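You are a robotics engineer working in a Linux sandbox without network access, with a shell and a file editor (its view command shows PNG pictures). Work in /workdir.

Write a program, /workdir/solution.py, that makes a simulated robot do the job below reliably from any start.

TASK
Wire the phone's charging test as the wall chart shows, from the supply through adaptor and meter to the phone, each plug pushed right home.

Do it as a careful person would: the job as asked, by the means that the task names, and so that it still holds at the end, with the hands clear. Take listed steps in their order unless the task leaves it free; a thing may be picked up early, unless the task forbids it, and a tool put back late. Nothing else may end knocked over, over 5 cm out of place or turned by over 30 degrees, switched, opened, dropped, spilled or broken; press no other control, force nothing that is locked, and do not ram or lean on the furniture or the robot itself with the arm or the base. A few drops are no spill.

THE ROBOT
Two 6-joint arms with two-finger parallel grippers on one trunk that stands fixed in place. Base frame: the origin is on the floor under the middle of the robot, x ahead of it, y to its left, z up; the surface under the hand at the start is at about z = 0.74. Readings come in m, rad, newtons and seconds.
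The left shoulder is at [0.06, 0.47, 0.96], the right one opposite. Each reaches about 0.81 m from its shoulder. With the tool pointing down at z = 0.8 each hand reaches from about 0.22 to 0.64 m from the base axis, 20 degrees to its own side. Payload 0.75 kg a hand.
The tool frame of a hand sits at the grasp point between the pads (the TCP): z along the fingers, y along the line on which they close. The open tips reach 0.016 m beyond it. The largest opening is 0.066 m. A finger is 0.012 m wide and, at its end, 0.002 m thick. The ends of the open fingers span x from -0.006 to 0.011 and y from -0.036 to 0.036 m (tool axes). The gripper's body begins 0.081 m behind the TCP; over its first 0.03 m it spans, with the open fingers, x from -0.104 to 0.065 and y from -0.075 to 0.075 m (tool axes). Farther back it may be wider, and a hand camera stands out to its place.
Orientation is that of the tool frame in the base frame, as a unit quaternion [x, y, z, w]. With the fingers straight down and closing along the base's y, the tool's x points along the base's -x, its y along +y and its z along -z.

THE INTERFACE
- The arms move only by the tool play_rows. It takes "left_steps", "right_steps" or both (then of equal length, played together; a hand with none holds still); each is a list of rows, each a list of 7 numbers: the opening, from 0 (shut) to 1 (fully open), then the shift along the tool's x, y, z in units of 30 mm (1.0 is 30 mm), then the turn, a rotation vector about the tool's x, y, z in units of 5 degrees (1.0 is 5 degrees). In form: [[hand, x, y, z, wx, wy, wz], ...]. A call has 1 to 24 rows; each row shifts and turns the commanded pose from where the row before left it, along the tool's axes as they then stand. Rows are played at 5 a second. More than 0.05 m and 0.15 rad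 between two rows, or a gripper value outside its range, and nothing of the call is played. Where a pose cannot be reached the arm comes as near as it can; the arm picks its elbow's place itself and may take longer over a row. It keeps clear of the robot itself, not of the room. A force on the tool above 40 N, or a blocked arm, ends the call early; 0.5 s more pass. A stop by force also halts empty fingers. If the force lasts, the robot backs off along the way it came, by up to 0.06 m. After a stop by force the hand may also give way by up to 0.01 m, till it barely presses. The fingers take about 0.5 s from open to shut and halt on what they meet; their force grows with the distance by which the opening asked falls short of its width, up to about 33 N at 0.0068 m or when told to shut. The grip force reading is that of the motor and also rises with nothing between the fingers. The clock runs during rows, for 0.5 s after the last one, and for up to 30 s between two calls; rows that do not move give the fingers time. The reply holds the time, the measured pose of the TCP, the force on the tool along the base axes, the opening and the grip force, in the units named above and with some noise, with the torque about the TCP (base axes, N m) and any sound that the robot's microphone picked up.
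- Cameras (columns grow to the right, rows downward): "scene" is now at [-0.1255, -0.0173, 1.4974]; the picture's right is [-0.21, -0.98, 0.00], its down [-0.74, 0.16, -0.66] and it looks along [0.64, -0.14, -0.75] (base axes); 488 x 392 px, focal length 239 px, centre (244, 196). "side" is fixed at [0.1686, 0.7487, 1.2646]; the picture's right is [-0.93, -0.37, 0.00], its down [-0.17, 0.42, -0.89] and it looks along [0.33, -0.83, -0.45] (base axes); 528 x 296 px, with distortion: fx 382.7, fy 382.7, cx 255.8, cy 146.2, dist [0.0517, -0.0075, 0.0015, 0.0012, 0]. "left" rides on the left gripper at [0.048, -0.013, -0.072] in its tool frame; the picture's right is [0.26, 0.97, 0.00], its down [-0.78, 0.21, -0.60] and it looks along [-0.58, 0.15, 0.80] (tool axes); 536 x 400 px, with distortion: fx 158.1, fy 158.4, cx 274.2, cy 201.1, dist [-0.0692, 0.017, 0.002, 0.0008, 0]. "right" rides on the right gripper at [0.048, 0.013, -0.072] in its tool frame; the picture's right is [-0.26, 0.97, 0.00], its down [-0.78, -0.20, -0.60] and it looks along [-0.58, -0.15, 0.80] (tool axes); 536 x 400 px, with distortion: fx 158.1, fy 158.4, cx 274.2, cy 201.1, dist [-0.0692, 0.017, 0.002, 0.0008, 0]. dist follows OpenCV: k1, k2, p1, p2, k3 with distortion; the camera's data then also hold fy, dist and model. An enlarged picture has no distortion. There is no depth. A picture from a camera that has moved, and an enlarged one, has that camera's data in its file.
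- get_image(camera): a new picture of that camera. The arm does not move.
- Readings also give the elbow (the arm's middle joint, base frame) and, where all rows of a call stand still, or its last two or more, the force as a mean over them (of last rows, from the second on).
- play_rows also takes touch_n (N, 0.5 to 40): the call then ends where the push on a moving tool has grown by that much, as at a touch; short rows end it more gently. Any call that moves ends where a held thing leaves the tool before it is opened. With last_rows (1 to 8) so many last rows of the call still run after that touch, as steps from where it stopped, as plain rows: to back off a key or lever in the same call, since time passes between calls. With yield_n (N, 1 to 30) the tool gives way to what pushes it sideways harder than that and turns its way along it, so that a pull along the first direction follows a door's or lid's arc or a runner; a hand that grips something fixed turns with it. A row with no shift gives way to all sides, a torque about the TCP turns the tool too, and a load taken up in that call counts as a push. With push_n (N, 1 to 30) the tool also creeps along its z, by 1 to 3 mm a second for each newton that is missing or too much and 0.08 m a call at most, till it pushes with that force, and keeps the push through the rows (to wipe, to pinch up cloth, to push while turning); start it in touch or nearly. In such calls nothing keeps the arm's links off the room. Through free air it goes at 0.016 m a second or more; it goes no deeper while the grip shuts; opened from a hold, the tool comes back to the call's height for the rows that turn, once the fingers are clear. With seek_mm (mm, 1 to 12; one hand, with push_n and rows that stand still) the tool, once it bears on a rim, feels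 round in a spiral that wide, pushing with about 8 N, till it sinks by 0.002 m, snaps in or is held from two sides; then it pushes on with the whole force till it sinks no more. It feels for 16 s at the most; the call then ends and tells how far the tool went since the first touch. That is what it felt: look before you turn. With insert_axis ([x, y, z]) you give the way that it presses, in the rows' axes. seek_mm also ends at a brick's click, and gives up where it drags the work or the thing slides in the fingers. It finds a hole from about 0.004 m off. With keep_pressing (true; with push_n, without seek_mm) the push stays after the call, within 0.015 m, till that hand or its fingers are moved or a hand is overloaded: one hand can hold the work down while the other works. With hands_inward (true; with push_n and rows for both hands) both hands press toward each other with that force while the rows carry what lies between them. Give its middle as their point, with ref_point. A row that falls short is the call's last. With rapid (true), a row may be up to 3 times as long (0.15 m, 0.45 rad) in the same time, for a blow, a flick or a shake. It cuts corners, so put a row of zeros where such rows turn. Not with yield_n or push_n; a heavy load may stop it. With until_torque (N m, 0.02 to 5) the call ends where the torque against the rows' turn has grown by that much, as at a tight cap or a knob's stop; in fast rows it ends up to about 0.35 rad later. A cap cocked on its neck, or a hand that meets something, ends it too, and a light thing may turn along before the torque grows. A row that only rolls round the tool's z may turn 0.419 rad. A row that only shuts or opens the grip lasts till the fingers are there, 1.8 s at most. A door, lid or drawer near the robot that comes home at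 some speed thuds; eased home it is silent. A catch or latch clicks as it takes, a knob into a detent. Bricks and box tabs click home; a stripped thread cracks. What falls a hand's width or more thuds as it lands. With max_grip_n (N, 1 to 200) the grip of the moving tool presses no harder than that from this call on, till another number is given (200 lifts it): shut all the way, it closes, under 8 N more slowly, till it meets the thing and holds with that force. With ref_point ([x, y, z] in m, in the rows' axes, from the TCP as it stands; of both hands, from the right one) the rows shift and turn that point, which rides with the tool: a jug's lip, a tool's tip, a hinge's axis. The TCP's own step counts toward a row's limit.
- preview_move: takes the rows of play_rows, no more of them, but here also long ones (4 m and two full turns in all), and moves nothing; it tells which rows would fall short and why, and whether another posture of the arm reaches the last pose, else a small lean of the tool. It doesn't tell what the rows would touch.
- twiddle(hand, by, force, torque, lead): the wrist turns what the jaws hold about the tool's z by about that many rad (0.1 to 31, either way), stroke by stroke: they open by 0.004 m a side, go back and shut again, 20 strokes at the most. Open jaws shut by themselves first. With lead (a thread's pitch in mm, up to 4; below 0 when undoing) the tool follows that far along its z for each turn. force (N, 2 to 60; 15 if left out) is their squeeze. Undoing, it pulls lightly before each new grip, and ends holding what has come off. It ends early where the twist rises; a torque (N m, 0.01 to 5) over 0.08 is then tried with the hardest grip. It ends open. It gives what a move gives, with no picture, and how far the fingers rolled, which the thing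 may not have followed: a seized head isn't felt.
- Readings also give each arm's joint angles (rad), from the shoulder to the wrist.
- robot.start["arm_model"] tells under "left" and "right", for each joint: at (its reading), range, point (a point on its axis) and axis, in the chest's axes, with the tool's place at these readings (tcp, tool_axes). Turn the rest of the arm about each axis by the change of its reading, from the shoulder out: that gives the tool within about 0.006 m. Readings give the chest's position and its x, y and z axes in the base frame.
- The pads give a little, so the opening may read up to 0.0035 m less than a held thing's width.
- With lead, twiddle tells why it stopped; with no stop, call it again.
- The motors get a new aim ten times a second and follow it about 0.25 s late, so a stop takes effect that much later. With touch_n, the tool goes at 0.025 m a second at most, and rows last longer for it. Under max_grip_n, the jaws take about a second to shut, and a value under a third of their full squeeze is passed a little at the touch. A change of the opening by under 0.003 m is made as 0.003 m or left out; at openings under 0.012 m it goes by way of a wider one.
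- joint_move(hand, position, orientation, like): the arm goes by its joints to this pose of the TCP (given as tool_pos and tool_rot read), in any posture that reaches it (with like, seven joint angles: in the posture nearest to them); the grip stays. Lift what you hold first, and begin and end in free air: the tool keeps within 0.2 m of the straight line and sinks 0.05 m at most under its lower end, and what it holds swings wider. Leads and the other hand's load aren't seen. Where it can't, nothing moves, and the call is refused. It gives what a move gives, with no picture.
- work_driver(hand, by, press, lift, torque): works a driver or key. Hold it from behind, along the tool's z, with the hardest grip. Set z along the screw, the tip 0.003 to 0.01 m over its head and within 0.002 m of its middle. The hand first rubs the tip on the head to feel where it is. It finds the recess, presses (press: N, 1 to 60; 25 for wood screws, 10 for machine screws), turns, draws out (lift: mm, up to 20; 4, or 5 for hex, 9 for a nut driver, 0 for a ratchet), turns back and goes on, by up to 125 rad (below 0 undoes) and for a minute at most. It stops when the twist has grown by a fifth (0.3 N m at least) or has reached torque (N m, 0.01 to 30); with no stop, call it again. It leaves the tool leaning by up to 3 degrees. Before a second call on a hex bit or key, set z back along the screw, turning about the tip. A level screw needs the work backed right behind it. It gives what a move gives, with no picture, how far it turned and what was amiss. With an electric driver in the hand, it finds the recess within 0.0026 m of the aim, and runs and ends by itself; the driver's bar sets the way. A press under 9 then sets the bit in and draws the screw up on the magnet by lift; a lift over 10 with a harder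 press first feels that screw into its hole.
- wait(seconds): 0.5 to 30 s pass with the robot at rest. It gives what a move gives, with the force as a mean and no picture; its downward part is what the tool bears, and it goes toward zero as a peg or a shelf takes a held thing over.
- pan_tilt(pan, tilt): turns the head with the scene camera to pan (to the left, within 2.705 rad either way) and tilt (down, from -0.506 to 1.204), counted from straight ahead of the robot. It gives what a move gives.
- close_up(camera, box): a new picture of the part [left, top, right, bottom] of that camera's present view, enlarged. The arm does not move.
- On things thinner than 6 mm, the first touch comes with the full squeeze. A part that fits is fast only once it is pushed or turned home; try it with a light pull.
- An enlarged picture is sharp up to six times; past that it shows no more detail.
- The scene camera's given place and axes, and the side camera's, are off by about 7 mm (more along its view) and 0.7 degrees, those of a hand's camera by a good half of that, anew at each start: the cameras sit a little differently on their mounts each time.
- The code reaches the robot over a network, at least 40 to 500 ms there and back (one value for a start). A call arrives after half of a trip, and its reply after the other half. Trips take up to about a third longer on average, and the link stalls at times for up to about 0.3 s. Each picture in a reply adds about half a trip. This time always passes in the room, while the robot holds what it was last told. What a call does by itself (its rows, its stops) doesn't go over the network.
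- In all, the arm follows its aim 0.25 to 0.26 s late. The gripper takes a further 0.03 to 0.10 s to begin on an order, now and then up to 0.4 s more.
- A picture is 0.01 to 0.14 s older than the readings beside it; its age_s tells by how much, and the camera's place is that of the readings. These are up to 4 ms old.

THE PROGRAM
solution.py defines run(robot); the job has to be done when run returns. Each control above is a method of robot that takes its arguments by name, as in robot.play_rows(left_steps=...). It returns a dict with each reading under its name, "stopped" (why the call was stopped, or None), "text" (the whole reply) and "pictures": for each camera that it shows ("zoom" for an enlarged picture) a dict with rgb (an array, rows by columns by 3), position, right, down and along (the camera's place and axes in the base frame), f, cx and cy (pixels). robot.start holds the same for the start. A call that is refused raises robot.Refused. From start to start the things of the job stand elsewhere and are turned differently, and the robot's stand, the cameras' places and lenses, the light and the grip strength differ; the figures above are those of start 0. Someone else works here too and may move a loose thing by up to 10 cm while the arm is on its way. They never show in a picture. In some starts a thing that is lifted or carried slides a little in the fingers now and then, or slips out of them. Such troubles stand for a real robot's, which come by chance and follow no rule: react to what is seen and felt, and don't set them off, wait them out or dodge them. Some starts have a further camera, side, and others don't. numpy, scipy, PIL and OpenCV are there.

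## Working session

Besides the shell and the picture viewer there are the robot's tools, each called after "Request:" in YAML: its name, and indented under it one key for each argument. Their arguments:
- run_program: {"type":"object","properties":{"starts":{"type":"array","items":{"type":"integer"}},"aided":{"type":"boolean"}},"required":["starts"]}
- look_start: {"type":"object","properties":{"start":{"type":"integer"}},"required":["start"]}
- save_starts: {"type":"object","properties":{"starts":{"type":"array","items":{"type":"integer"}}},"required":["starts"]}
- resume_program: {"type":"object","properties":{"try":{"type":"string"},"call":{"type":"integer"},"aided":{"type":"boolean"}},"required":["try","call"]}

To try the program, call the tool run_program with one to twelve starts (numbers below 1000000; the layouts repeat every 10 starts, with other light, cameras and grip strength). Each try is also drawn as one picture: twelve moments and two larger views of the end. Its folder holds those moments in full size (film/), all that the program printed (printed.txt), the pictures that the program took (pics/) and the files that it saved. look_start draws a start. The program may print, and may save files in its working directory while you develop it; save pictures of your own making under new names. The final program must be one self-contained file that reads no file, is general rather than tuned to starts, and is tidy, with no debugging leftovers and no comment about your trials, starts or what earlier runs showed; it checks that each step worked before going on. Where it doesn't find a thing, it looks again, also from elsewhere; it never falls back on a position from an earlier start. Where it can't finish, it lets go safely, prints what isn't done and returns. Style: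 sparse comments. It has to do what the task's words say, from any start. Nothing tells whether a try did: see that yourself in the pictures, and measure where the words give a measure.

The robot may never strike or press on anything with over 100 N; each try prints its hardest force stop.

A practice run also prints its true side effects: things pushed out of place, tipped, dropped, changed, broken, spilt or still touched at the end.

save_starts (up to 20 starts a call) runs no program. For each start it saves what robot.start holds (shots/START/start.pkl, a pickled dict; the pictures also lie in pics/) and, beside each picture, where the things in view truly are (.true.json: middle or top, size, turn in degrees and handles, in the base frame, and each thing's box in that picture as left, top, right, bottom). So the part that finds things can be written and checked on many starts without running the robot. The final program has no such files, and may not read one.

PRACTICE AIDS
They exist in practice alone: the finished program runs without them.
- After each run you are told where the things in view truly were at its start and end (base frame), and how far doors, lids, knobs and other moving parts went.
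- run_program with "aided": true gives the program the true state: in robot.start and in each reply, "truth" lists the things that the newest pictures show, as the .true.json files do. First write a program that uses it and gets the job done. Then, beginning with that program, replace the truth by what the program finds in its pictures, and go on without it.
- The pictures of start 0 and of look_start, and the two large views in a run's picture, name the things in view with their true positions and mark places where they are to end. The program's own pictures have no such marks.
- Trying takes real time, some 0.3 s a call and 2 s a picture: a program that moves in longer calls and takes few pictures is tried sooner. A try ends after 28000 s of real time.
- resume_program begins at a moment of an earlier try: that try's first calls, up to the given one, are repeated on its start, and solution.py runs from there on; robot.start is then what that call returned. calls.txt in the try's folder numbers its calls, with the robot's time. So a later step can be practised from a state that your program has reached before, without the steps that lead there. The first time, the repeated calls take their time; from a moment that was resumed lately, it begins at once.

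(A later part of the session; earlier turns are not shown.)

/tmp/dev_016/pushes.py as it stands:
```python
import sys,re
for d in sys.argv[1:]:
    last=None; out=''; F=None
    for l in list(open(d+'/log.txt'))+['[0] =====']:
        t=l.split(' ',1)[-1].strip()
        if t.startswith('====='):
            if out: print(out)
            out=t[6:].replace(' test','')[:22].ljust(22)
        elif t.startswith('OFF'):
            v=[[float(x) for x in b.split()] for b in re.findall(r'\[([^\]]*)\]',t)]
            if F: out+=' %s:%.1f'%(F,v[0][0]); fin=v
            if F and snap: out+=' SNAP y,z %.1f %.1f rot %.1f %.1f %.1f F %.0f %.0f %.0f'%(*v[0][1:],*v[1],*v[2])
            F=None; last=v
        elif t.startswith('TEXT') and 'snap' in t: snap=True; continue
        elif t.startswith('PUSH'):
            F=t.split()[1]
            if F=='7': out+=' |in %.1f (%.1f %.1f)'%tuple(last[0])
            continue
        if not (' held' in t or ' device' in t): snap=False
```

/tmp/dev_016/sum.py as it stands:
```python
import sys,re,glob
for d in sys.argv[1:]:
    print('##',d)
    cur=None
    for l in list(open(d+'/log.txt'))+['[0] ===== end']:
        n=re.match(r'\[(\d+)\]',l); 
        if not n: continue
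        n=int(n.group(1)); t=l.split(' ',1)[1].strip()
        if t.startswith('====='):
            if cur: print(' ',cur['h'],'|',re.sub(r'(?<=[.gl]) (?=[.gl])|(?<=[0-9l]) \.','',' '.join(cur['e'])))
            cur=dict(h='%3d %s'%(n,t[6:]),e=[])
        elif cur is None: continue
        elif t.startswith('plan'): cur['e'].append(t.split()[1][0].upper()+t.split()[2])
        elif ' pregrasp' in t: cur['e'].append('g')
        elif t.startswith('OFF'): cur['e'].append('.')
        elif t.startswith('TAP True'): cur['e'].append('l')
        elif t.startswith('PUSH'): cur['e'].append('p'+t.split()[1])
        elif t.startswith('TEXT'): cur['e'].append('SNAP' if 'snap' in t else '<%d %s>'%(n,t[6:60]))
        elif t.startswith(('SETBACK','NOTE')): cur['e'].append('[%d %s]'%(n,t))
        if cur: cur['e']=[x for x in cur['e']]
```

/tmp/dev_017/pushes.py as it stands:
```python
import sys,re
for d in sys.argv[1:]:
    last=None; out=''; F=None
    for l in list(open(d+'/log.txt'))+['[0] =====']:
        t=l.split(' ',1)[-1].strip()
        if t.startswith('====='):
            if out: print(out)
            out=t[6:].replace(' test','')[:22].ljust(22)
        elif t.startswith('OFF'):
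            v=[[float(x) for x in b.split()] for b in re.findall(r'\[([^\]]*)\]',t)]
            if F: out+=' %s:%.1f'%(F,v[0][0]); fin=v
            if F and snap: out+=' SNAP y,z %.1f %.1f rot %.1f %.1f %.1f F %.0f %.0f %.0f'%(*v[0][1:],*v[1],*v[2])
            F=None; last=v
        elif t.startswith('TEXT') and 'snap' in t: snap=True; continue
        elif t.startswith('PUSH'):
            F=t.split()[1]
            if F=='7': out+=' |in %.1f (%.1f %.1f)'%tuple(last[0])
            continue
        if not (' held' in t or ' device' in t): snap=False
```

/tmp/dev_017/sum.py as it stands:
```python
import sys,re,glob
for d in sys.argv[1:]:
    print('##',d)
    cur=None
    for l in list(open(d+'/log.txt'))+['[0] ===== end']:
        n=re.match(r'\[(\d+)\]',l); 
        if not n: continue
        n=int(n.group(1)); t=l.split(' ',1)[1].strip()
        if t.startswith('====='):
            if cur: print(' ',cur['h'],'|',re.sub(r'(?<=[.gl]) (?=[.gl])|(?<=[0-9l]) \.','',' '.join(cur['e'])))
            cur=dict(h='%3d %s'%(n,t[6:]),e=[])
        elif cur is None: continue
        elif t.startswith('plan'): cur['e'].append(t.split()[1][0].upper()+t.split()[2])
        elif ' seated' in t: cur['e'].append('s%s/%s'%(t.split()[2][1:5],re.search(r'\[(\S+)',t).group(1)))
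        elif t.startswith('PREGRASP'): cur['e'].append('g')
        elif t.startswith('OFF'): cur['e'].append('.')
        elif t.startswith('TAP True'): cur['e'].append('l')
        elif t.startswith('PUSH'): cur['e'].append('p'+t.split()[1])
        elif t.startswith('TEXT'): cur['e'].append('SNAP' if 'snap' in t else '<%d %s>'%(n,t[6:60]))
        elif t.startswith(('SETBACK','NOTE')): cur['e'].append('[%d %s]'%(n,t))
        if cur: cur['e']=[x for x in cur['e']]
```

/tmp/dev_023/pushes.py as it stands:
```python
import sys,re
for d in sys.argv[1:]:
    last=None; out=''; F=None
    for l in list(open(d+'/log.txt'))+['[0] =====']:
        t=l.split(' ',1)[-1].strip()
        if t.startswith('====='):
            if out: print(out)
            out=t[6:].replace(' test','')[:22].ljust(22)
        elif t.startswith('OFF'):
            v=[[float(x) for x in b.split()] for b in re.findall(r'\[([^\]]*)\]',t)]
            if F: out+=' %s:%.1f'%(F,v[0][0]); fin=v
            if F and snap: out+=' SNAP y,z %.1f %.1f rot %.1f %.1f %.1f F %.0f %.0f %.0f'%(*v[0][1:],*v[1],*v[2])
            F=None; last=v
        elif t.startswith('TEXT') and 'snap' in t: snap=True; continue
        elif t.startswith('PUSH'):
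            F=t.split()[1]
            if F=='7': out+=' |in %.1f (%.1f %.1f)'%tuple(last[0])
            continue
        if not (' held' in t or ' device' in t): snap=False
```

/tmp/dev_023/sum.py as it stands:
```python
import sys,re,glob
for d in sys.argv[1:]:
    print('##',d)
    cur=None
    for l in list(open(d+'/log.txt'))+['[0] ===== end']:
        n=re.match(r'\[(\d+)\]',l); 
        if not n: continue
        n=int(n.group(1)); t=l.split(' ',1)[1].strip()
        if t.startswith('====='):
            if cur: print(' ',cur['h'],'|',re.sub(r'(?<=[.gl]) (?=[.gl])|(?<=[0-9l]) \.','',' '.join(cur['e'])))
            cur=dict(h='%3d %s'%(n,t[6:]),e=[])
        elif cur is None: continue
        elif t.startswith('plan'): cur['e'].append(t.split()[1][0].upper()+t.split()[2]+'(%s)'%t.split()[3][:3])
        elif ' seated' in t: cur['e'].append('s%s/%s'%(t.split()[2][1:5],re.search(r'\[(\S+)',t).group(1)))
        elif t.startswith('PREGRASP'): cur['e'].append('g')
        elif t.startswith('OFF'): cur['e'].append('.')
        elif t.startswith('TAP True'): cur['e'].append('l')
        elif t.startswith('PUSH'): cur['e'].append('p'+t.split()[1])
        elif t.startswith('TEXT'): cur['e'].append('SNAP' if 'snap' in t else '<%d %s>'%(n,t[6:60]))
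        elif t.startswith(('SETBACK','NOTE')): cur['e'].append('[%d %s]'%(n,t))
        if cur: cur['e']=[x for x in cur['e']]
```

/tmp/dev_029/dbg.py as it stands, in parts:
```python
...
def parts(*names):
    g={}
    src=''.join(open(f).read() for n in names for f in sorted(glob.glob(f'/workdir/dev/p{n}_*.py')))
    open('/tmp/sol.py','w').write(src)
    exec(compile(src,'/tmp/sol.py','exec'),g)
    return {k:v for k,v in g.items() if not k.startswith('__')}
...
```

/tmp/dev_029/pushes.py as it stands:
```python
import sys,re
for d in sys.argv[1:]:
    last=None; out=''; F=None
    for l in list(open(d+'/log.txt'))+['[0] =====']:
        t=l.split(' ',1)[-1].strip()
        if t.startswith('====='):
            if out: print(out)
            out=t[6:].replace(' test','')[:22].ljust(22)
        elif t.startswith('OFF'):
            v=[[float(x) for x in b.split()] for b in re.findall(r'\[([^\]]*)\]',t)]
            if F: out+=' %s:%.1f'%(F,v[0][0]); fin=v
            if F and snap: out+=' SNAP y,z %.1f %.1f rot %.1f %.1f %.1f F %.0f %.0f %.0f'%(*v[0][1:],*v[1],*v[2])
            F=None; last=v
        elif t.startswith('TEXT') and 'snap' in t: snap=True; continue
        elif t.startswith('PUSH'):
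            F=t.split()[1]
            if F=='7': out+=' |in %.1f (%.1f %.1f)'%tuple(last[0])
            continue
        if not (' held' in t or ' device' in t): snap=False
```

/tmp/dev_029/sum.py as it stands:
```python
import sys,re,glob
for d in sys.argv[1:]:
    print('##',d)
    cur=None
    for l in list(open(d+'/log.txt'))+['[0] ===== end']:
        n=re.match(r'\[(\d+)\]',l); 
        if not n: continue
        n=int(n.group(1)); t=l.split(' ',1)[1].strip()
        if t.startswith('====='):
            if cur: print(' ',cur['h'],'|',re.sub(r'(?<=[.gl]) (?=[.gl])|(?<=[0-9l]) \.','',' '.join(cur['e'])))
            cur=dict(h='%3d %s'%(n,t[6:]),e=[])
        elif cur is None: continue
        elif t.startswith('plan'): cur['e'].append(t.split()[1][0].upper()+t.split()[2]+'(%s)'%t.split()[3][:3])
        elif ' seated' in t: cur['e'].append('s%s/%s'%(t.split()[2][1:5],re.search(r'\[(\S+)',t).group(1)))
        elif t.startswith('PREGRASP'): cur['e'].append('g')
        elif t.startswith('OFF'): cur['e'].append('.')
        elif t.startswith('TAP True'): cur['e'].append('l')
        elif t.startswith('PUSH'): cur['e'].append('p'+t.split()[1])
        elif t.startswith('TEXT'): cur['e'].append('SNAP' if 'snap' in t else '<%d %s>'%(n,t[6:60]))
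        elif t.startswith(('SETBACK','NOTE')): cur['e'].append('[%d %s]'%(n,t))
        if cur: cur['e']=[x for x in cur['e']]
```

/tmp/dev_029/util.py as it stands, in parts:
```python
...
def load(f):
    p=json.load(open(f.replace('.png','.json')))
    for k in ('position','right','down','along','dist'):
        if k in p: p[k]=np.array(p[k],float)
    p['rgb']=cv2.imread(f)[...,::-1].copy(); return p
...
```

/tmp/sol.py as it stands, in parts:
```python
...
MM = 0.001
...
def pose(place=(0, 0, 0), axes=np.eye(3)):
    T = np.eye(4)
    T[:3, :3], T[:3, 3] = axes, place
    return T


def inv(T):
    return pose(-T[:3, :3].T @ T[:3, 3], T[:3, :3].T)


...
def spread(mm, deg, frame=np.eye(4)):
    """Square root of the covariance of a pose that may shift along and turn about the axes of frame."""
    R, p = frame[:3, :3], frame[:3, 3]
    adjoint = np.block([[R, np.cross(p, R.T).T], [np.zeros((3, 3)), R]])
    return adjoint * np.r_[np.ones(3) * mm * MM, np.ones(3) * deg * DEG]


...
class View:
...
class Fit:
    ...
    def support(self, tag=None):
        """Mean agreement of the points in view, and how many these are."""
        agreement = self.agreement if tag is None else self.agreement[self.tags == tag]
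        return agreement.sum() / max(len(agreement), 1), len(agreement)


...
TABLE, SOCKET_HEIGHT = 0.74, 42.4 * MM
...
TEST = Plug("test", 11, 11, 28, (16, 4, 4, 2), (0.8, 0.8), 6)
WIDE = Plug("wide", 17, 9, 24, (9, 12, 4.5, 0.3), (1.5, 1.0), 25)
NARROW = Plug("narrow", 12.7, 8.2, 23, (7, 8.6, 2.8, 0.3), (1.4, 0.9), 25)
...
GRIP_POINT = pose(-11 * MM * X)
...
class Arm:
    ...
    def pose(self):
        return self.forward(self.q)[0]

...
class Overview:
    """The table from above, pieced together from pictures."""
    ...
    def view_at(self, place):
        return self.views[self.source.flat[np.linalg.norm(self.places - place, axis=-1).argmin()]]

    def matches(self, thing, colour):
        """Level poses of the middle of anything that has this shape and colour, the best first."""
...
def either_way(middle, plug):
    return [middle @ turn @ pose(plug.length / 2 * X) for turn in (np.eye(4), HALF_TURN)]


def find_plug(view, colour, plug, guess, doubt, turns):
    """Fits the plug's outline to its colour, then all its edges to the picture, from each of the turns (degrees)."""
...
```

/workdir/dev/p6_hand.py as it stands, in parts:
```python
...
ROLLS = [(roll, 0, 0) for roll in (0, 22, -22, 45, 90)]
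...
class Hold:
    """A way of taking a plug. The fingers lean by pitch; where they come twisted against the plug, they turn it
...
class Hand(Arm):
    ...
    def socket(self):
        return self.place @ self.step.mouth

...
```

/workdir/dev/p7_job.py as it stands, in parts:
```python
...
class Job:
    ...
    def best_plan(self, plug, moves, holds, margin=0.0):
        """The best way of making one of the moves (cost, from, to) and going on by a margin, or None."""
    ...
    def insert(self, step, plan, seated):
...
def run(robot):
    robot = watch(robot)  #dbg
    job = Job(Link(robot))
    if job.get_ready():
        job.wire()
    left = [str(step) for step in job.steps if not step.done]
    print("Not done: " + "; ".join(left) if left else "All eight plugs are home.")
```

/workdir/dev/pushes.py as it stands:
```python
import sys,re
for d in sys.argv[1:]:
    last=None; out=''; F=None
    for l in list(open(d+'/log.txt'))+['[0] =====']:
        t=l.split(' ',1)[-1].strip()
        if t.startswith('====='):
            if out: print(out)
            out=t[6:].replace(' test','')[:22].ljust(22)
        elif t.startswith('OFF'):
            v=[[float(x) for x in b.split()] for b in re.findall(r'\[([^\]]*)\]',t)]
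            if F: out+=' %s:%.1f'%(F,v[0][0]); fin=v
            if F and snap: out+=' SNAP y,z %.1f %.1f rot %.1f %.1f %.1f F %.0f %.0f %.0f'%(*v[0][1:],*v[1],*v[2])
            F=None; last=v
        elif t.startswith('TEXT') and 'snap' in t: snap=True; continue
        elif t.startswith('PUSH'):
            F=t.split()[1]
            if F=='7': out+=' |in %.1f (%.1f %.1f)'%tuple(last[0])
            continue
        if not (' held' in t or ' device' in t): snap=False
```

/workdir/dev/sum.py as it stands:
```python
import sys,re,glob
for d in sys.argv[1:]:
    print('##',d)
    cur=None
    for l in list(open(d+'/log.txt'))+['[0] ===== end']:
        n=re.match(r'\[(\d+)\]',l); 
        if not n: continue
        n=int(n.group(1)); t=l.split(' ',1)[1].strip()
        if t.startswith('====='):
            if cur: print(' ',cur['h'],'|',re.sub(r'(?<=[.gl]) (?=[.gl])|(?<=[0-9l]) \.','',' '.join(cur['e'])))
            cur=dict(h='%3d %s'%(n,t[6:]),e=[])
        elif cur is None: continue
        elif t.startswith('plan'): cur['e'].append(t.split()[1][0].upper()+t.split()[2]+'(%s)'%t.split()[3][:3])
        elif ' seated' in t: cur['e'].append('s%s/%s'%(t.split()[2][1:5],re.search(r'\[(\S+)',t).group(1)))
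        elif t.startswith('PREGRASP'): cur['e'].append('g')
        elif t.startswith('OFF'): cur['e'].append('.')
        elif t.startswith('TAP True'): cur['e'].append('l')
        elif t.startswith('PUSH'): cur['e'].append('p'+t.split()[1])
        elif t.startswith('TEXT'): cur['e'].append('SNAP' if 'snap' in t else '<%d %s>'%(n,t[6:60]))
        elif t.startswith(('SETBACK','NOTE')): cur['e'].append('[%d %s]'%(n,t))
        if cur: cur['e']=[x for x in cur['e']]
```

```bash
cd /workdir; cat > /tmp/short.py <<'EOF'
import pickle,glob,numpy as np
n=0
for f in sorted(glob.glob('runs/029*/moves.pkl')+glob.glob('runs/031*/moves.pkl')+glob.glob('runs/034*/moves.pkl')):
    C=pickle.load(open(f,'rb'))
    for c,nx in zip(C,C[1:]+[None]):
        if c['expected'] is None: continue
        if nx is not None and nx['n']==c['n']+1 and (nx['stopped'] or nx['expected'] is not None and np.allclose(nx['expected'],c['expected'])): continue
        n+=1
        d=np.abs(c['q']-c['expected'])
        if d.max()>0.05: print(f.split('/')[1],c['n'],c['side'],d.argmax(),'%.3f'%d.max(),'z %.2f'%c['tool_pos'][2],'F %.0f'%np.linalg.norm(c['wrist_force']),np.round(c['expected'],2))
print(n)
EOF
python3 /tmp/short.py | tail -30; python3 /tmp/pushes.py 'runs/029*' 'runs/031*' 'runs/034*' | head -1; python3 - <<'EOF'
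import pickle,numpy as np
np.set_printoptions(precision=1,suppress=True,linewidth=200)
R=pickle.load(open('/tmp/pushes.pkl','rb'))
for kind in ('test','wide','narrow'):
    P=np.array([v[1][1] for r in R if r['home'] and kind in r['kind'] for n,v in r['seq']])
    print(kind,len(P),np.percentile(P,[1,5,25,50,75,95,99]))
for r in R:
    if max(abs(v[1][1]) for n,v in r['seq'])>4: print(r['run'],r['n'],r['kind'],r['home'],' '.join('%d:%.1f/%.1f/p%.1f'%(n,v[0][0],v[0][2],v[1][1]) for n,v in r['seq']))
EOF
```

```text
034_start50 451 right 1 0.400 z 1.17 F 8 [-0.4  -0.49  1.91 -1.    0.96  1.22]
034_start50 456 right 1 0.403 z 1.16 F 5 [-0.4  -0.49  1.91 -0.92  0.97  1.05]
034_start50 461 right 1 0.403 z 1.14 F 9 [-0.4  -0.49  1.91 -0.84  0.99  0.87]
034_start50 466 right 1 0.401 z 1.13 F 10 [-0.4  -0.49  1.91 -0.75  1.02  0.69]
034_start50 478 right 1 0.400 z 1.12 F 11 [-0.4  -0.49  1.91 -0.67  1.05  0.5 ]
034_start50 483 right 1 0.400 z 1.11 F 10 [-0.4  -0.49  1.91 -0.6   1.11  0.31]
034_start50 521 right 1 0.400 z 1.10 F 11 [-0.4  -0.49  1.91 -0.53  1.17  0.13]
034_start50 537 right 1 0.401 z 1.09 F 12 [-0.4  -0.49  1.91 -0.48  1.23 -0.05]
034_start50 542 right 1 0.400 z 1.09 F 11 [-0.4  -0.49  1.91 -0.43  1.3  -0.24]
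034_start50 547 right 1 0.400 z 1.08 F 10 [-0.4  -0.49  1.91 -0.4   1.38 -0.41]
034_start50 552 right 1 0.400 z 1.08 F 10 [-0.4  -0.49  1.91 -0.38  1.46 -0.58]
034_start50 557 right 1 0.400 z 1.08 F 10 [-0.4  -0.49  1.91 -0.38  1.55 -0.75]
034_start50 573 right 1 0.401 z 1.08 F 10 [-0.4  -0.49  1.91 -0.38  1.63 -0.92]
034_start50 578 right 1 0.400 z 1.09 F 11 [-0.4  -0.49  1.91 -0.39  1.72 -1.1 ]
034_start50 608 right 1 0.400 z 1.09 F 10 [-0.4  -0.49  1.91 -0.41  1.79 -1.28]
034_start50 613 right 1 0.400 z 1.10 F 10 [-0.4  -0.49  1.91 -0.45  1.87 -1.46]
034_start50 618 right 1 0.400 z 1.11 F 10 [-0.4  -0.49  1.91 -0.5   1.93 -1.64]
034_start50 623 right 1 0.398 z 1.12 F 10 [-0.4  -0.49  1.91 -0.55  2.   -1.82]
034_start50 628 right 1 0.401 z 1.13 F 10 [-0.4  -0.49  1.91 -0.62  2.05 -2.01]
034_start50 633 right 1 0.398 z 1.14 F 9 [-0.4  -0.49  1.91 -0.69  2.09 -2.2 ]
034_start50 638 right 1 0.735 z 1.10 F 10 [-0.4  -0.49  1.91 -0.76  2.12 -2.38]
034_start50 643 right 1 0.836 z 1.08 F 11 [-0.4  -0.49  1.91 -0.86  2.16 -2.53]
034_start50 647 right 4 0.074 z 1.07 F 3 [-0.55  0.34  1.46 -0.89  2.19 -2.56]
034_start50 648 right 1 1.054 z 1.05 F 13 [-0.4  -0.49  1.91 -0.89  2.12 -2.56]
034_start50 653 right 1 1.140 z 1.03 F 14 [-0.4  -0.49  1.91 -0.95  2.17 -2.63]
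034_start50 657 right 4 0.072 z 1.03 F 10 [-0.58  0.64  1.16 -0.98  2.19 -2.67]
034_start50 658 right 1 1.337 z 1.01 F 17 [-0.4  -0.49  1.91 -0.98  2.12 -2.67]
034_start55 283 right 3 0.056 z 0.79 F 3 [ 0.84  0.47  1.96 -0.69  0.52  1.42]
034_start70 365 right 3 0.064 z 1.17 F 7 [-0.4  -0.49  1.91 -0.33  0.84  0.95]
5207
334 291
test 685 [-3.7 -1.  -0.3 -0.1  0.   0.3  1. ]
wide 273 [-4.1 -2.3 -0.7 -0.2  0.3  1.2  2.1]
narrow 286 [-7.7 -4.1 -1.4 -0.5  0.1  1.1  2.7]
029_start33 [110] black test False 0:16.0/4.7/p-7.0 8:16.9/3.7/p-4.2
029_start33 [434] red test True 0:16.9/4.3/p-7.6 8:18.2/-0.7/p-3.7 11:18.5/-1.0/p-0.9 14:18.5/-1.0/p-0.3 17:18.6/-1.1/p-0.2
029_start35 [289] green wide False 0:3.1/-1.5/p-2.0 8:3.0/-3.0/p-4.8 11:3.0/-3.0/p-5.7 14:2.1/-2.8/p-0.1 17:1.9/-2.6/p0.4 20:1.6/-2.6/p0.5
029_start36 [247] white narrow True 0:1.8/0.1/p0.2 8:3.0/0.2/p-3.5 11:4.0/-0.2/p-7.9 14:7.8/0.1/p-1.2
029_start38 [235] white narrow True 0:1.8/0.1/p-0.5 8:1.8/-0.5/p-1.8 11:3.7/-0.0/p-3.1 14:4.0/0.1/p-5.8 17:7.9/-0.7/p2.9
029_start40 [205] white wide True 0:0.1/0.2/p-3.0 8:1.1/0.7/p-4.1 11:4.7/0.4/p-1.7 14:9.3/0.5/p1.1
029_start40 [334] green narrow True 0:1.2/0.3/p-0.1 8:2.3/0.7/p-6.0 11:2.7/0.7/p-12.3 14:7.2/0.2/p-3.5 17:7.4/-0.5/p-1.3
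029_start41 [183] red test False 0:3.0/0.3/p-0.1 8:5.0/-0.1/p2.9 11:6.8/-0.2/p5.1 14:9.6/-0.1/p2.5 17:10.1/-0.1/p2.8 20:10.1/4.2/p-2.8
029_start41 [217] red test True 0:9.0/0.4/p-4.1 8:12.0/0.2/p-0.4 11:16.5/0.3/p-0.1
029_start42 [290] green wide False 0:3.5/-1.0/p4.2 8:5.3/-0.3/p-11.6 11:7.7/-1.1/p-0.6 14:7.3/-1.3/p0.1
029_start43 [121] red test True 0:3.5/0.0/p-0.1 8:7.5/-0.5/p-0.1 11:10.7/0.6/p-3.4 14:12.9/0.5/p-3.9 17:13.6/0.2/p-4.4 20:17.6/0.1/p-2.1
029_start43 [380] green narrow True 0:0.9/1.3/p-4.9 8:1.6/0.2/p-5.4 11:3.6/0.8/p-3.8 14:6.9/0.0/p0.7
029_start43 [414] red test True 0:16.8/4.7/p-8.6 8:17.0/-0.2/p-2.2 11:17.8/-0.3/p-0.7 14:18.5/-0.8/p-0.3 17:17.8/-0.3/p-0.4
031_start43 [399] green narrow True 0:1.9/0.7/p-3.2 8:2.3/1.0/p-4.3 11:6.4/0.1/p0.9
031_start46 [253] white narrow True 0:1.4/0.3/p-0.4 8:1.3/-0.3/p-2.8 11:1.7/-0.2/p-5.9 14:4.1/0.5/p-4.5 17:7.2/0.3/p-0.6
031_start50 [231] white narrow True 0:1.6/-0.0/p0.7 8:2.3/0.0/p-0.7 11:2.2/-0.1/p-2.9 14:4.1/0.2/p-5.5 17:7.7/-0.2/p1.5
031_start53 [274] white wide True 0:2.8/-0.0/p-0.2 8:5.1/0.3/p-0.9 11:5.7/0.9/p-5.1 14:5.7/0.2/p-5.6 17:9.3/0.2/p0.1
031_start53 [396] green narrow True 0:1.2/0.3/p-0.1 8:1.5/0.7/p-4.1 11:3.1/0.8/p-7.7 14:7.0/-0.6/p1.7
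034_start50 [285] white narrow False 0:1.9/0.2/p-1.3 8:2.6/-0.1/p-6.4 11:3.5/-0.0/p-8.2 14:3.5/-0.3/p-8.2 17:3.8/-0.3/p-8.5
034_start50 [402] white narrow False 0:-0.4/12.3/p-4.7
034_start62 [245] white wide False 0:1.4/0.5/p-2.0 8:3.8/0.2/p-0.5 11:5.1/0.4/p-3.0 14:5.9/0.9/p-5.3 17:5.4/1.3/p-5.6
034_start62 [275] white wide True 0:4.0/0.2/p-3.8 8:5.0/0.8/p-0.9 11:5.1/0.9/p-2.2 14:5.6/0.8/p-4.2 17:9.9/0.5/p0.4
034_start64 [203] red test True 0:10.5/0.6/p-2.6 8:10.9/1.0/p-5.2 11:14.9/0.6/p-1.2
034_start70 [349] white narrow True 0:1.8/-0.0/p2.9 8:1.9/0.3/p-2.1 11:2.7/-0.4/p-6.5 14:2.8/0.5/p-13.8 17:3.0/0.8/p-7.4 20:6.8/-0.1/p-2.6
```

```bash
cd /workdir; python3 dev/sum.py runs/034_start55 | cut -c1-260; grep -nE 'spot|plan|sight' runs/034_start55/log.txt | awk -F'[][]' '$2>=165 && $2<=300' | cut -c1-230 | head -60; ls dev /tmp/*.py
```

```text
## runs/034_start55
   16 black test supply - | L45/0(0.3) g....l. p8 p11 p14 p17 SNAP . p13 s0.92/0.274
   56 black test adaptor - | L45/0(0.8) g [69 SETBACK the red cord is in the way] s0.48/3.41
   70 black test adaptor - | Lshift-red-cord(0.5) [74 SETBACK joint_move is refused: it found no way there; nothing moved] s0.48/3.30
   75 black test adaptor - | L45/0(2.7) gg....l. p8 p11 p14 p17 SNAP . p13 s0.87/-0.796
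  118 red test supply + | L40/0(0.2) g....l. p8 p11 p14 p17 p13 s0.86/0.256
  158 red test adaptor + | L35/15(0.8) g....l. p8 p11 p14 p17 SNAP . p13 s0.87/0.523
  198 white wide adaptor OUT | Rshift-white-wide(0.4) g s0.44/-6.1
  220 white wide adaptor OUT | Rshift-white-wide(0.4) g s0.49/-6.0
  243 white wide adaptor OUT | Rshift-white-wide(0.7) g s0.50/-6.0
  266 white wide adaptor OUT | Rshift-white-wide(0.5) gg s0.50/-6.0
  292 white wide adaptor OUT | Rshift-white-wide(0.7) g [303 SETBACK the green cord is in the way] s0.45/-6.0
  304 white wide adaptor OUT | Rshift-green-cord(0.8) g s0.51/-6.0
  326 white wide adaptor OUT | Rshift-white-wide(0.7) g [338 SETBACK the green cord is in the way] s0.47/-6.0
  339 white wide adaptor OUT | Rshift-green-cord(1.2) g s0.43/-6.0
  362 white wide adaptor OUT | L50/30(2.9) g [385 SETBACK the plug does not lie well in the fingers] s0.46/-6.0
  386 white wide adaptor OUT | L40/0(0.9) g....l. p8 p11 p14 SNAP . p13 s0.94/0.087
  424 white narrow meter IN | R40/0(0.4) g....l. p8 p11 p14 SNAP . p13 s0.88/0.165
  462 green wide meter OUT | Rshift-green-wide(1.6) g [475 SETBACK the white cord is in the way] s0.62/-0.731
  476 green wide meter OUT | Rshift-green-cord(1.0) g s0.62/-6.1
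  499 green wide meter OUT | R45/0(0.2) g....l. p8 p11 SNAP . p13 s0.92/-0.345
  535 green narrow phone IN | R40/0(0.3) g....l. p8 p11 p14 SNAP . p13 s0.84/0.400
  572 check | s0.91/0.444 s0.87/-0.464 s0.86/0.258 s0.88/0.423 s0.94/0.081 s0.88/0.166 s0.91/-0.269 s0.85/0.265
184:[167] #87 sight (0.881 126) [-0.31 2.13 -0.14] [-0.08 0.86 0.27] []
231:[200] #108 spot (0.802 125) (1.14 1.13) 0.863 [0.468 -0.143 0.742] 27.6
232:[200] #109 spot (0.861 130) (1.14 1.13) 0.861 [0.433 -0.072 0.744] 30.5
234:[200] plan right shift-white-wide 0.464 [-0.91 0.00 0.42] 0 [0.88 0.70 1.65 -0.37 0.40 0.66] [0.89 0.73 1.59 -0.59 0.63 1.35] [0.433 -0.072 0.744] 30.5 [0.451 -0.110 0.744] -0.685
235:[204] #110 sight (0.971 126) [-13.7 2.9 2.2] [-0.38 -0.77 1.90] []
236:[207] #111 sight (0.937 132) [-0.49 -1.14 -1.50] [0.513 0.107 -0.106] []
247:[222] #113 spot (0.921 132) (1.14 1.13) 0.921 [0.456 -0.107 0.744] 9.01
248:[222] #114 spot (0.786 124) (1.14 1.13) 0.901 [0.469 -0.143 0.742] 26.6
250:[222] plan right shift-white-wide 0.402 [-0.91 0.00 0.42] 0 [0.86 0.71 1.62 -0.56 0.54 1.15] [0.89 0.64 1.77 -0.68 0.55 1.45] [0.456 -0.107 0.744] 9.01 [0.429 -0.139 0.744] -0.685
251:[226] #115 sight (0.969 133) [-14.3 3.3 1.2] [0.40 -0.15 3.22] []
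252:[229] #116 sight (0.938 132) [-0.08 -0.44 -1.15] [-0.085 -0.221 0.148] []
264:[245] #118 spot (0.776 125) (1.13 1.09) 0.877 [0.469 -0.143 0.742] 28.2
265:[245] #119 spot (0.86 130) (1.13 1.09) 0.86 [0.405 -0.137 0.744] 175
267:[245] plan right shift-white-wide 0.745 [-0.98 0.00 0.17] 0 [0.70 0.82 1.34 0.14 1.11 -2.42] [0.67 0.70 1.56 -0.16 0.74 0.79] [0.405 -0.137 0.744] 175 [0.472 -0.179 0.744] -0.685
268:[248] #120 sight (0.822 133) [-10.2 3.6 0.5] [-0.8 -0.5 4.4] []
269:[251] #121 sight (0.826 133) [-0.12 -0.98 -0.63] [-0.507 0.447 -0.181] []
281:[268] #123 spot (0.825 123) (0.956 0.934) 0.825 [0.472 -0.140 0.744] 54.3
282:[268] #124 spot (0.541 131) (0.956 0.934) 0.569 [0.473 -0.173 0.745] 9.05
284:[268] plan right shift-white-wide 0.547 [-0.91 0.00 0.42] 0 [0.61 0.66 1.74 0.40 0.36 -0.68] [0.87 0.63 1.79 -0.69 0.53 1.45] [0.472 -0.140 0.744] 54.3 [0.432 -0.149 0.744] -0.685
285:[272] #125 sight (0.847 121) [-12.5 -31.7 6.7] [6.5 -9.8 -11.9] []
286:[275] #126 sight (0.783 132) [-0.9 -6.0 -2.0] [-1.75 0.84 -1.10] []
288:[277] #127 sight (0.791 132) [-0.266 0.756 0.080] [-0.312 0.113 0.028] []
300:[294] #129 spot (0.789 124) (1.08 0.975) 0.877 [0.476 -0.145 0.743] 52.3
301:[294] #130 spot (0.802 131) (1.08 0.975) 0.802 [0.405 -0.188 0.744] -177
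303:[294] plan right shift-white-wide 0.762 [-0.98 0.00 0.17] 0 [0.63 0.74 1.50 0.11 1.05 -2.62] [0.65 0.72 1.54 -0.15 0.75 0.76] [0.405 -0.188 0.744] -177 [0.484 -0.184 0.744] -0.685
304:[297] #131 sight (0.929 134) [-12.1 3.8 3.9] [-5.0 2.3 3.2] []
305:[300] #132 sight (0.915 133) [1.66 -0.79 0.73] [-0.733 0.652 -0.260] []
/tmp/a.py
/tmp/e1.py
/tmp/e2.py
/tmp/e3.py
/tmp/e4.py
/tmp/e5.py
/tmp/ed.py
/tmp/p6_C.py
/tmp/pushes.py
/tmp/short.py
/tmp/sol.py
/tmp/sol_020.py
/tmp/sol_023.py
/tmp/sol_028.py
/tmp/sol_029.py
/tmp/x3.py
/tmp/x4.py

dev:
adaptor.pkl
an1.py
an2.py
an3.py
an4.py
ba.py
build.sh
crops.py
dbg.py
e1.py
e2.py
e3.py
e4.py
e5.py
e6.py
fba.py
fba2.py
insock.py
lib0.py
log.txt
meter.pkl
mont.py
odd.sh
old_p2.txt
old_p3.txt
old_p6.txt
p1_geom.py
p2_fit.py
p3_model.py
p4_arm.py
p5_see.py
p6_hand.py
p7_job.py
p9_dbg.py
pba.py
ph.py
phba.py
phba2.py
phone.pkl
pushes.py
resume.sh
seat.py
show.sh
sk.py
sum.py
supply.pkl
t1.py
t10.py
t11.py
t12.py
t13.py
t2.py
t20.py
t21.py
t22.py
t23.py
t24.py
t25.py
t26.py
t27.py
t28.py
t29.py
t3.py
t30.py
t31.py
t4.py
t5.py
t6.py
t7.py
t8.py
t9.py
tops.py
util.py
x1.py
x2.py
zs.py
```

```bash
cd /workdir; python3 /tmp/short.py | awk '$7<0.96' | head -20; cat dev/util.py | head -50; cat dev/t31.py | head -50; ls runs/034_start55/pics | sed -n '100,110p'
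```

```text
029_start33 260 left 3 0.065 z 0.81 F 12 [ 0.84  0.71  1.49  0.65  0.36 -0.84]
029_start42 307 right 3 0.052 z 0.85 F 15 [ 0.92  0.77  1.19 -0.62  0.91  1.33]
029_start43 209 left 0 0.053 z 0.83 F 11 [ 1.1   0.65  1.53 -0.69  0.49  1.18]
034_start50 420 right 4 0.093 z 0.79 F 9 [ 1.36  0.92  1.51 -1.31  1.24  1.9 ]
034_start50 421 right 1 0.084 z 0.79 F 11 [ 1.34  0.95  1.52 -1.34  1.22  1.93]
034_start50 423 right 1 0.086 z 0.79 F 9 [ 1.34  0.95  1.51 -1.34  1.22  1.92]
034_start50 425 right 1 0.102 z 0.78 F 10 [ 1.32  0.98  1.51 -1.35  1.21  1.95]
034_start50 429 right 1 0.115 z 0.86 F 14 [ 1.38  0.74  1.65 -1.29  1.09  1.88]
034_start55 283 right 3 0.056 z 0.79 F 3 [ 0.84  0.47  1.96 -0.69  0.52  1.42]
5207
import sys,json,glob; sys.path.insert(0,'/workdir/dev')
from lib0 import *
def load(f):
    p=json.load(open(f.replace('.png','.json')))
    for k in ('position','right','down','along','dist'):
        if k in p: p[k]=np.array(p[k],float)
    p['rgb']=cv2.imread(f)[...,::-1].copy(); return p
def ray(p,uv):
    return p['along']+(uv[0]-p['cx'])/p['f']*p['right']+(uv[1]-p['cy'])/p.get('fy',p['f'])*p['down']
def hit(p,uv,ax,val):
    d=ray(p,uv); return p['position']+d*(val-p['position'][ax])/d[ax]
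import sys,re; sys.path.insert(0,'/workdir/dev')
from dbg import *
G=parts(1,2,3,4,5,6,7); globals().update(G)
from multiprocessing import Pool
COL=['black','red','white','green']
def one(run):
    moves=pickle.load(open(run+'/moves.pkl','rb')); mounts={l['side']:l['mount'] for l in pickle.load(open(run+'/looks.pkl','rb'))}
    calls=[int(l.split()[0]) for l in open(run+'/calls.txt') if 'close_up' in l]; files=sorted(glob.glob(run+'/pics/*_zoom.png'))
    L=open(run+'/log.txt').read().split('\n'); out=[]
    for i,l in enumerate(L):
        if '=====' in l: colour=l.split()[2]; kind=l.split()[-3] if colour!='check' else ''
        m=re.search(r'shift-(\w+)-(\w+)',l)
        if m: colour,kind=m.groups()
        if 'PREGRASP' in l and 'settle' in L[i+1]:
            n=int(l[1:l.index(']')]); mv=[m for m in moves if m['n']<n][-1]
            if mv['side'] not in mounts: continue
            mount=mounts[mv['side']]; T=pose(mv['tool_pos'],Rotation.from_quat(mv['tool_rot']).as_matrix())
            view=View(load(files[calls.index(n)])); gap=float(mv['opening'])
            for body in Fingers(gap).bodies: view.hide(carry(inv(mount),body),0.006)
            box=np.array(list(product((-3*MM,11*MM),(-gap/2-MM,gap/2+MM),(8*MM,17*MM))))
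            pts=carry(inv(mount)@inv(T)@shifted(T,-0.016*Z),box)
            zone=np.zeros(view.hidden.shape,np.uint8); hull=cv2.convexHull(np.round(view.pixels(pts)).astype(np.int32)); cv2.fillConvexPoly(zone,hull,1)
            scale=(pts[:,2].mean()/view.f[0]/MM)**2
            a={c:scale*(cv2.erode((paint_share(view,c)>0.7).astype(np.uint8),np.ones((5,5),np.uint8))*zone).sum() for c in COL if c!=colour}
            c=max(a,key=a.get); gapline=[x for x in L[i:i+8] if ' gap ' in x]
            im=draw(view,None,1,gain=1.4); cv2.polylines(im,[hull],True,(255,255,0),1); cv2.putText(im,'%s %d %s %.0f'%(run[5:8]+run[-2:],n,c,a[c]),(3,28),0,1.0,(255,255,255),2)
            out.append((a[c],run[5:],n,colour,kind,c,gapline[0].split()[2] if gapline else '',cv2.resize(im,(268,200),interpolation=cv2.INTER_AREA)))
    return out
runs=sorted(sum([glob.glob(x) for x in sys.argv[1:]],[]))
with Pool(2) as p: R=sum(p.map(one,runs,1),[])
R.sort(key=lambda r:-r[0]); print(len(R),[sum(r[0]>t for r in R) for t in (1,3,5,10,20)])
for r in R[:30]: print('%.0f'%r[0],*r[1:-1],end=' | ')
mont([r[-1] for r in R[:30]],'/tmp/m.png',6,(268,200))
147_zoom.png
148_zoom.json
148_zoom.png
149_zoom.json
149_zoom.png
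154_zoom.json
154_zoom.png
157_zoom.json
157_zoom.png
163_zoom.json
163_zoom.png
```

```bash
cd /workdir; cat dev/dbg.py | head -40; cat > dev/t32.py <<'EOF'
import sys,re; sys.path.insert(0,'/workdir/dev')
from dbg import *
G=parts(1,2,3,4,5,6,7); globals().update(G)
from multiprocessing import Pool
K=dict(test=TEST,wide=WIDE,narrow=NARROW)
def one(run):
    L=open(run+'/log.txt').read().split('\n'); out=[]
    calls=[int(l.split()[0]) for l in open(run+'/calls.txt') if 'close_up' in l]; files=sorted(glob.glob(run+'/pics/*_zoom.png'))
    for i,l in enumerate(L):
        if '=====' in l and 'check' not in l and ' spot ' in L[i+1]:
            n=int(l[1:l.index(']')]); colour,kind=l.split()[2:4]
            views=[View(load(files[calls.index(n+k)])) for k in (1,2)]
            for m in L[i+1:i+3]:
                if ' spot ' not in m: continue
                xyz=np.array(re.findall(r'\[([^\]]*)\]',m)[-1].split(),float)
                table=Overview(views,(xyz[0],xyz[1],TABLE+4*MM),(0.09,0.09))
                ms=table.matches(K[kind],colour)
                if not ms: continue
                middle=min(ms[:3],key=lambda T:np.linalg.norm(T[:2,3]-xyz[:2])); view=table.view_at(middle[:3,3])
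                doubt=spread((3,2,3),(3,3,8),GRIP_POINT)
                kinds=[TEST] if kind=='test' else [WIDE,NARROW]
                f=[max((find_plug(view,colour,k,inv(view.pose)@g,doubt,ROLLS) for k in kinds),key=lambda f:f.support()[0]) for g in either_way(middle,K[kind])]
                out.append((run[5:],n,colour,kind,*[x.support()[0] for x in f],*[x.support('sleeve')[0] for x in f],*[x.merit for x in f]))
    return out
runs=sorted(sum([glob.glob(x) for x in sys.argv[1:]],[]))
with Pool(2) as p: R=sum(p.map(one,runs,1),[])
R.sort(key=lambda r:r[4]-r[5]); print(len(R), np.percentile([r[4]-r[5] for r in R],[5,25,50,75,95]))
for r in R[:25]: print(*r[:4],' '.join('%.2f'%v for v in r[4:]))
EOF
time python3 dev/t32.py 'runs/034_start5*' 'runs/034_start6[024]'
```

```text
import sys,json,glob,pickle,os,time
sys.path.insert(0,'/workdir/dev')
import numpy as np, cv2
np.set_printoptions(precision=4, suppress=True, linewidth=170)
from mont import mont
def parts(*names):
    g={}
    src=''.join(open(f).read() for n in names for f in sorted(glob.glob(f'/workdir/dev/p{n}_*.py')))
    open('/tmp/sol.py','w').write(src)
    exec(compile(src,'/tmp/sol.py','exec'),g)
    return {k:v for k,v in g.items() if not k.startswith('__')}
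def load(f):
    p=json.load(open(f.replace('.png','.json')))
    p['rgb']=cv2.imread(f)[...,::-1].copy(); return p
def draw(view,fit=None,k=2,pts=None,gain=1.0,label=None,hid=False):
    im=np.clip(255*(view.rgb[...,::-1]/255.0)**(1/gain),0,255).astype(np.uint8)
    if hid: im=np.where(view.hidden[...,None]>0,(im*0.7+np.array([50,0,50])).astype(np.uint8),im)
    im=cv2.resize(im,None,fx=k,fy=k,interpolation=cv2.INTER_CUBIC)
    def dot(u,c): cv2.circle(im,(int(((u[0]+.5)*k-.5)*8),int(((u[1]+.5)*k-.5)*8)),8,c,-1,cv2.LINE_AA,3)
    for ft in ([] if fit is None else fit if isinstance(fit,list) else [fit]):
        i=0
        for v,at in ft.drawn:
            if v is view:
                for u,a in zip(v.pixels(at),ft.agreement[i:i+len(at)]): dot(u,(255,255,0) if a>0.35 else (255,0,255))
            i+=len(at)
    if pts is not None:
        for u in pts:
            if np.all(np.abs(u)<5000): dot(u,(0,255,0))
    if label: cv2.putText(im,label,(3,16*k),0,0.5*k,(255,255,255),k)
    return im
def zoomfile(run,call):
    calls=[int(l.split()[0]) for l in open(run+'/calls.txt') if 'close_up' in l]
    return sorted(glob.glob(run+'/pics/*_zoom.png'))[calls.index(call)]
184 [-0.0147  0.0105  0.0407  0.067   0.1042]
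034_start55 266 white wide 0.56 0.87 0.57 0.99 21.18 63.38
034_start50 533 white wide 0.81 0.84 0.92 0.56 53.21 57.43
034_start50 538 white wide 0.80 0.82 0.92 0.51 51.94 55.87
034_start52 19 black test 0.92 0.94 0.67 0.79 67.56 68.89
034_start50 16 black test 0.92 0.94 0.75 0.90 63.62 69.08
034_start50 543 white wide 0.80 0.82 0.92 0.51 52.56 55.12
034_start60 16 black test 0.94 0.96 0.76 0.96 69.70 71.20
034_start54 163 red test 0.94 0.96 0.74 0.91 70.18 69.97
034_start50 517 white wide 0.83 0.84 0.99 0.59 54.49 58.22
034_start50 112 red test 0.84 0.85 0.62 0.76 55.88 60.03
034_start62 140 red test 0.85 0.86 0.65 0.68 58.08 62.23
034_start50 558 white wide 0.80 0.81 0.92 0.58 52.34 54.18
034_start50 553 white wide 0.80 0.81 0.92 0.52 52.29 53.85
034_start50 548 white wide 0.80 0.81 0.93 0.57 53.16 54.68
034_start50 522 white wide 0.83 0.84 0.98 0.51 55.96 57.82
034_start62 19 black test 0.94 0.96 0.73 0.83 70.30 70.51
034_start50 56 black test 0.90 0.91 0.79 0.94 63.24 65.54
034_start60 16 black test 0.94 0.95 0.76 0.92 69.50 70.63
034_start55 118 red test 0.96 0.97 0.81 0.97 71.99 72.52
034_start54 147 red test 0.94 0.95 0.73 0.83 70.29 68.96
034_start60 153 red test 0.93 0.93 0.72 0.79 67.24 69.64
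034_start55 326 white wide 0.80 0.81 0.67 0.54 54.93 53.55
034_start54 106 black test 0.89 0.89 0.94 0.77 61.65 67.11
034_start50 16 black test 0.92 0.93 0.78 0.90 67.59 67.52
034_start54 209 red test 0.85 0.85 0.73 0.82 60.83 57.70
real	3m12.528s
user	6m18.254s
sys	0m0.446s
```

```bash
cd /workdir; python3 - <<'EOF'
s=open('dev/t32.py').read()
s=s.replace("R.sort(key=lambda r:r[4]-r[5]);","pickle.dump(R,open('/tmp/dirs.pkl','wb')); R.sort(key=lambda r:r[6]-r[7]);")
s=s.replace("for r in R[:25]:","for r in R[:14]+[r for r in R if 'start55' in r[0] and r[2]=='white']:")
open('dev/t32.py','w').write(s)
EOF
time python3 dev/t32.py 'runs/034_start5[245]' 'runs/034_start6[45]' 'runs/034_start35' 'runs/031_start4[6789]' 'runs/031_start51' 'runs/031_start53'
```

```text
190 [-0.0112  0.0075  0.0466  0.0709  0.1064]
034_start55 266 white wide 0.56 0.87 0.57 0.99 21.18 63.38
031_start48 16 black test 0.93 0.94 0.77 0.98 68.54 69.32
031_start49 95 red test 0.94 0.95 0.78 0.99 70.10 69.95
034_start65 126 red test 0.95 0.96 0.78 0.98 71.24 72.84
031_start46 101 red test 0.95 0.96 0.77 0.96 70.90 71.87
031_start46 101 red test 0.95 0.97 0.78 0.97 70.81 73.04
031_start51 126 red test 0.96 0.97 0.80 0.98 71.93 72.76
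031_start53 96 red test 0.96 0.96 0.80 0.97 71.90 72.00
034_start52 96 red test 0.88 0.87 0.62 0.79 61.05 61.41
034_start54 163 red test 0.94 0.96 0.74 0.91 70.18 69.97
031_start47 103 red test 0.95 0.97 0.75 0.92 71.02 71.93
031_start49 95 red test 0.95 0.96 0.81 0.98 70.89 70.61
034_start35 93 red test 0.96 0.97 0.81 0.97 72.03 72.61
031_start48 94 red test 0.93 0.94 0.77 0.94 68.47 69.60
034_start55 266 white wide 0.56 0.87 0.57 0.99 21.18 63.38
034_start55 304 white wide 0.86 0.76 0.72 0.70 56.16 48.90
034_start55 326 white wide 0.80 0.81 0.67 0.54 54.93 53.55
034_start55 292 white wide 0.87 0.74 0.70 0.56 57.33 45.92
034_start55 339 white wide 0.80 0.79 0.63 0.43 54.23 51.37
034_start55 339 white wide 0.87 0.82 0.86 0.53 59.61 54.97
034_start55 220 white wide 0.89 0.81 0.98 0.64 62.23 53.60
034_start55 326 white wide 0.87 0.80 0.86 0.52 59.27 53.15
034_start55 292 white wide 0.80 0.75 0.66 0.29 52.39 45.85
034_start55 424 white narrow 0.93 0.87 0.95 0.54 69.82 61.06
034_start55 266 white wide 0.82 0.71 0.97 0.55 52.24 41.63
034_start55 198 white wide 0.87 0.81 0.98 0.55 60.63 54.20
034_start55 304 white wide 0.82 0.75 0.72 0.28 54.54 46.31
034_start55 362 white wide 0.95 0.87 0.96 0.51 71.73 60.41
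034_start55 243 white wide 0.88 0.78 0.97 0.51 59.98 50.20
034_start55 386 white wide 0.94 0.88 0.98 0.48 70.94 62.27
034_start55 243 white wide 0.93 0.86 0.92 0.26 71.11 59.89
034_start55 198 white wide 0.86 0.75 0.94 0.15 59.84 45.52
034_start55 386 white wide 0.93 0.83 0.99 0.15 71.33 56.62
034_start55 220 white wide 0.92 0.82 0.97 0.12 69.03 55.57
034_start55 362 white wide 0.94 0.79 1.00 0.07 72.79 51.36
real	3m2.022s
user	5m20.161s
sys	0m0.311s
```

```bash
cd /workdir; grep -E '#[1-4] ' runs/034_start55/log.txt | cut -c1-150; cat > dev/fake.py <<'EOF'
import sys,re; sys.path.insert(0,'/workdir/dev')
from dbg import *
def fake_job(G,run,start):
    class R: pass
    r=R(); r.start=pickle.load(open('/workdir/shots/%d/start.pkl'%start,'rb'))
    job=G['Job'](r)
    for l in open(run+'/log.txt').read().split('\n')[:8]:
        w=l.split()
        if len(w)>2 and w[2] in job.devices:
            p=np.array(re.findall(r'\[([^\]]*)\]',l)[1].split(),float)
            job.devices[w[2]].pose=G['pose']((p[0],p[1],0.74))
    return job
EOF
cat > /tmp/f1.py <<'EOF'
import sys; sys.path.insert(0,'/workdir/dev')
from fake import *
G=parts(1,2,3,4,5,6,7); globals().update(G)
job=fake_job(G,'runs/034_start55',5)
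holds=[Hold(abs(p-40)/40,p,t) for t in (0,15,-15,30,-30) for p in range(25,55,5)]
step=job.steps[4]; print(step.socket[:3,3])
t=time.time()
for x in (0.46,0.43,0.40,0.37,0.34):
    row=[]
    for y in np.arange(0.09,-0.2,-0.03):
        p=job.best_plan(step.plug,[(0,pose((x,y,0.7445)),step.socket)],holds[:6],0.012)
        row.append('%s%.1f'%(p.hand.side[0],p.cost) if p else ' -- ')
    print(x,*row)
print(time.time()-t)
EOF
python3 /tmp/f1.py
```

```text
[5] #1 adaptor (0.688 324) [0.537 0.076 0.740] [0.550 0.080 0.740]
[6] #2 meter (0.517 312) [0.534 -0.119 0.741] [0.534 -0.118 0.740]
[7] #3 supply (0.627 449) [0.538 0.266 0.740] [0.539 0.266 0.740]
[8] #4 phone (0.698 208) [0.532 -0.282 0.740] [0.532 -0.282 0.740]
[0.537  0.0262 0.7824]
0.46 l1.1 l1.1 l1.2 l1.3 l1.5  --   --   --   --   -- 
0.43 l1.1 l1.1 l1.1 l1.2 l1.4 l1.8  --   --   --   -- 
0.4 l1.1 l1.1 l1.1 l1.2 l1.3 l1.6  --   --   --   -- 
0.37 l1.1 l1.1 l1.1 l1.2 l1.3 l1.5  --   --   --   -- 
0.34 l1.1 l1.1 l1.1 l1.2 l1.3 l1.5 l2.0  --   --   -- 
15.706693887710571
```

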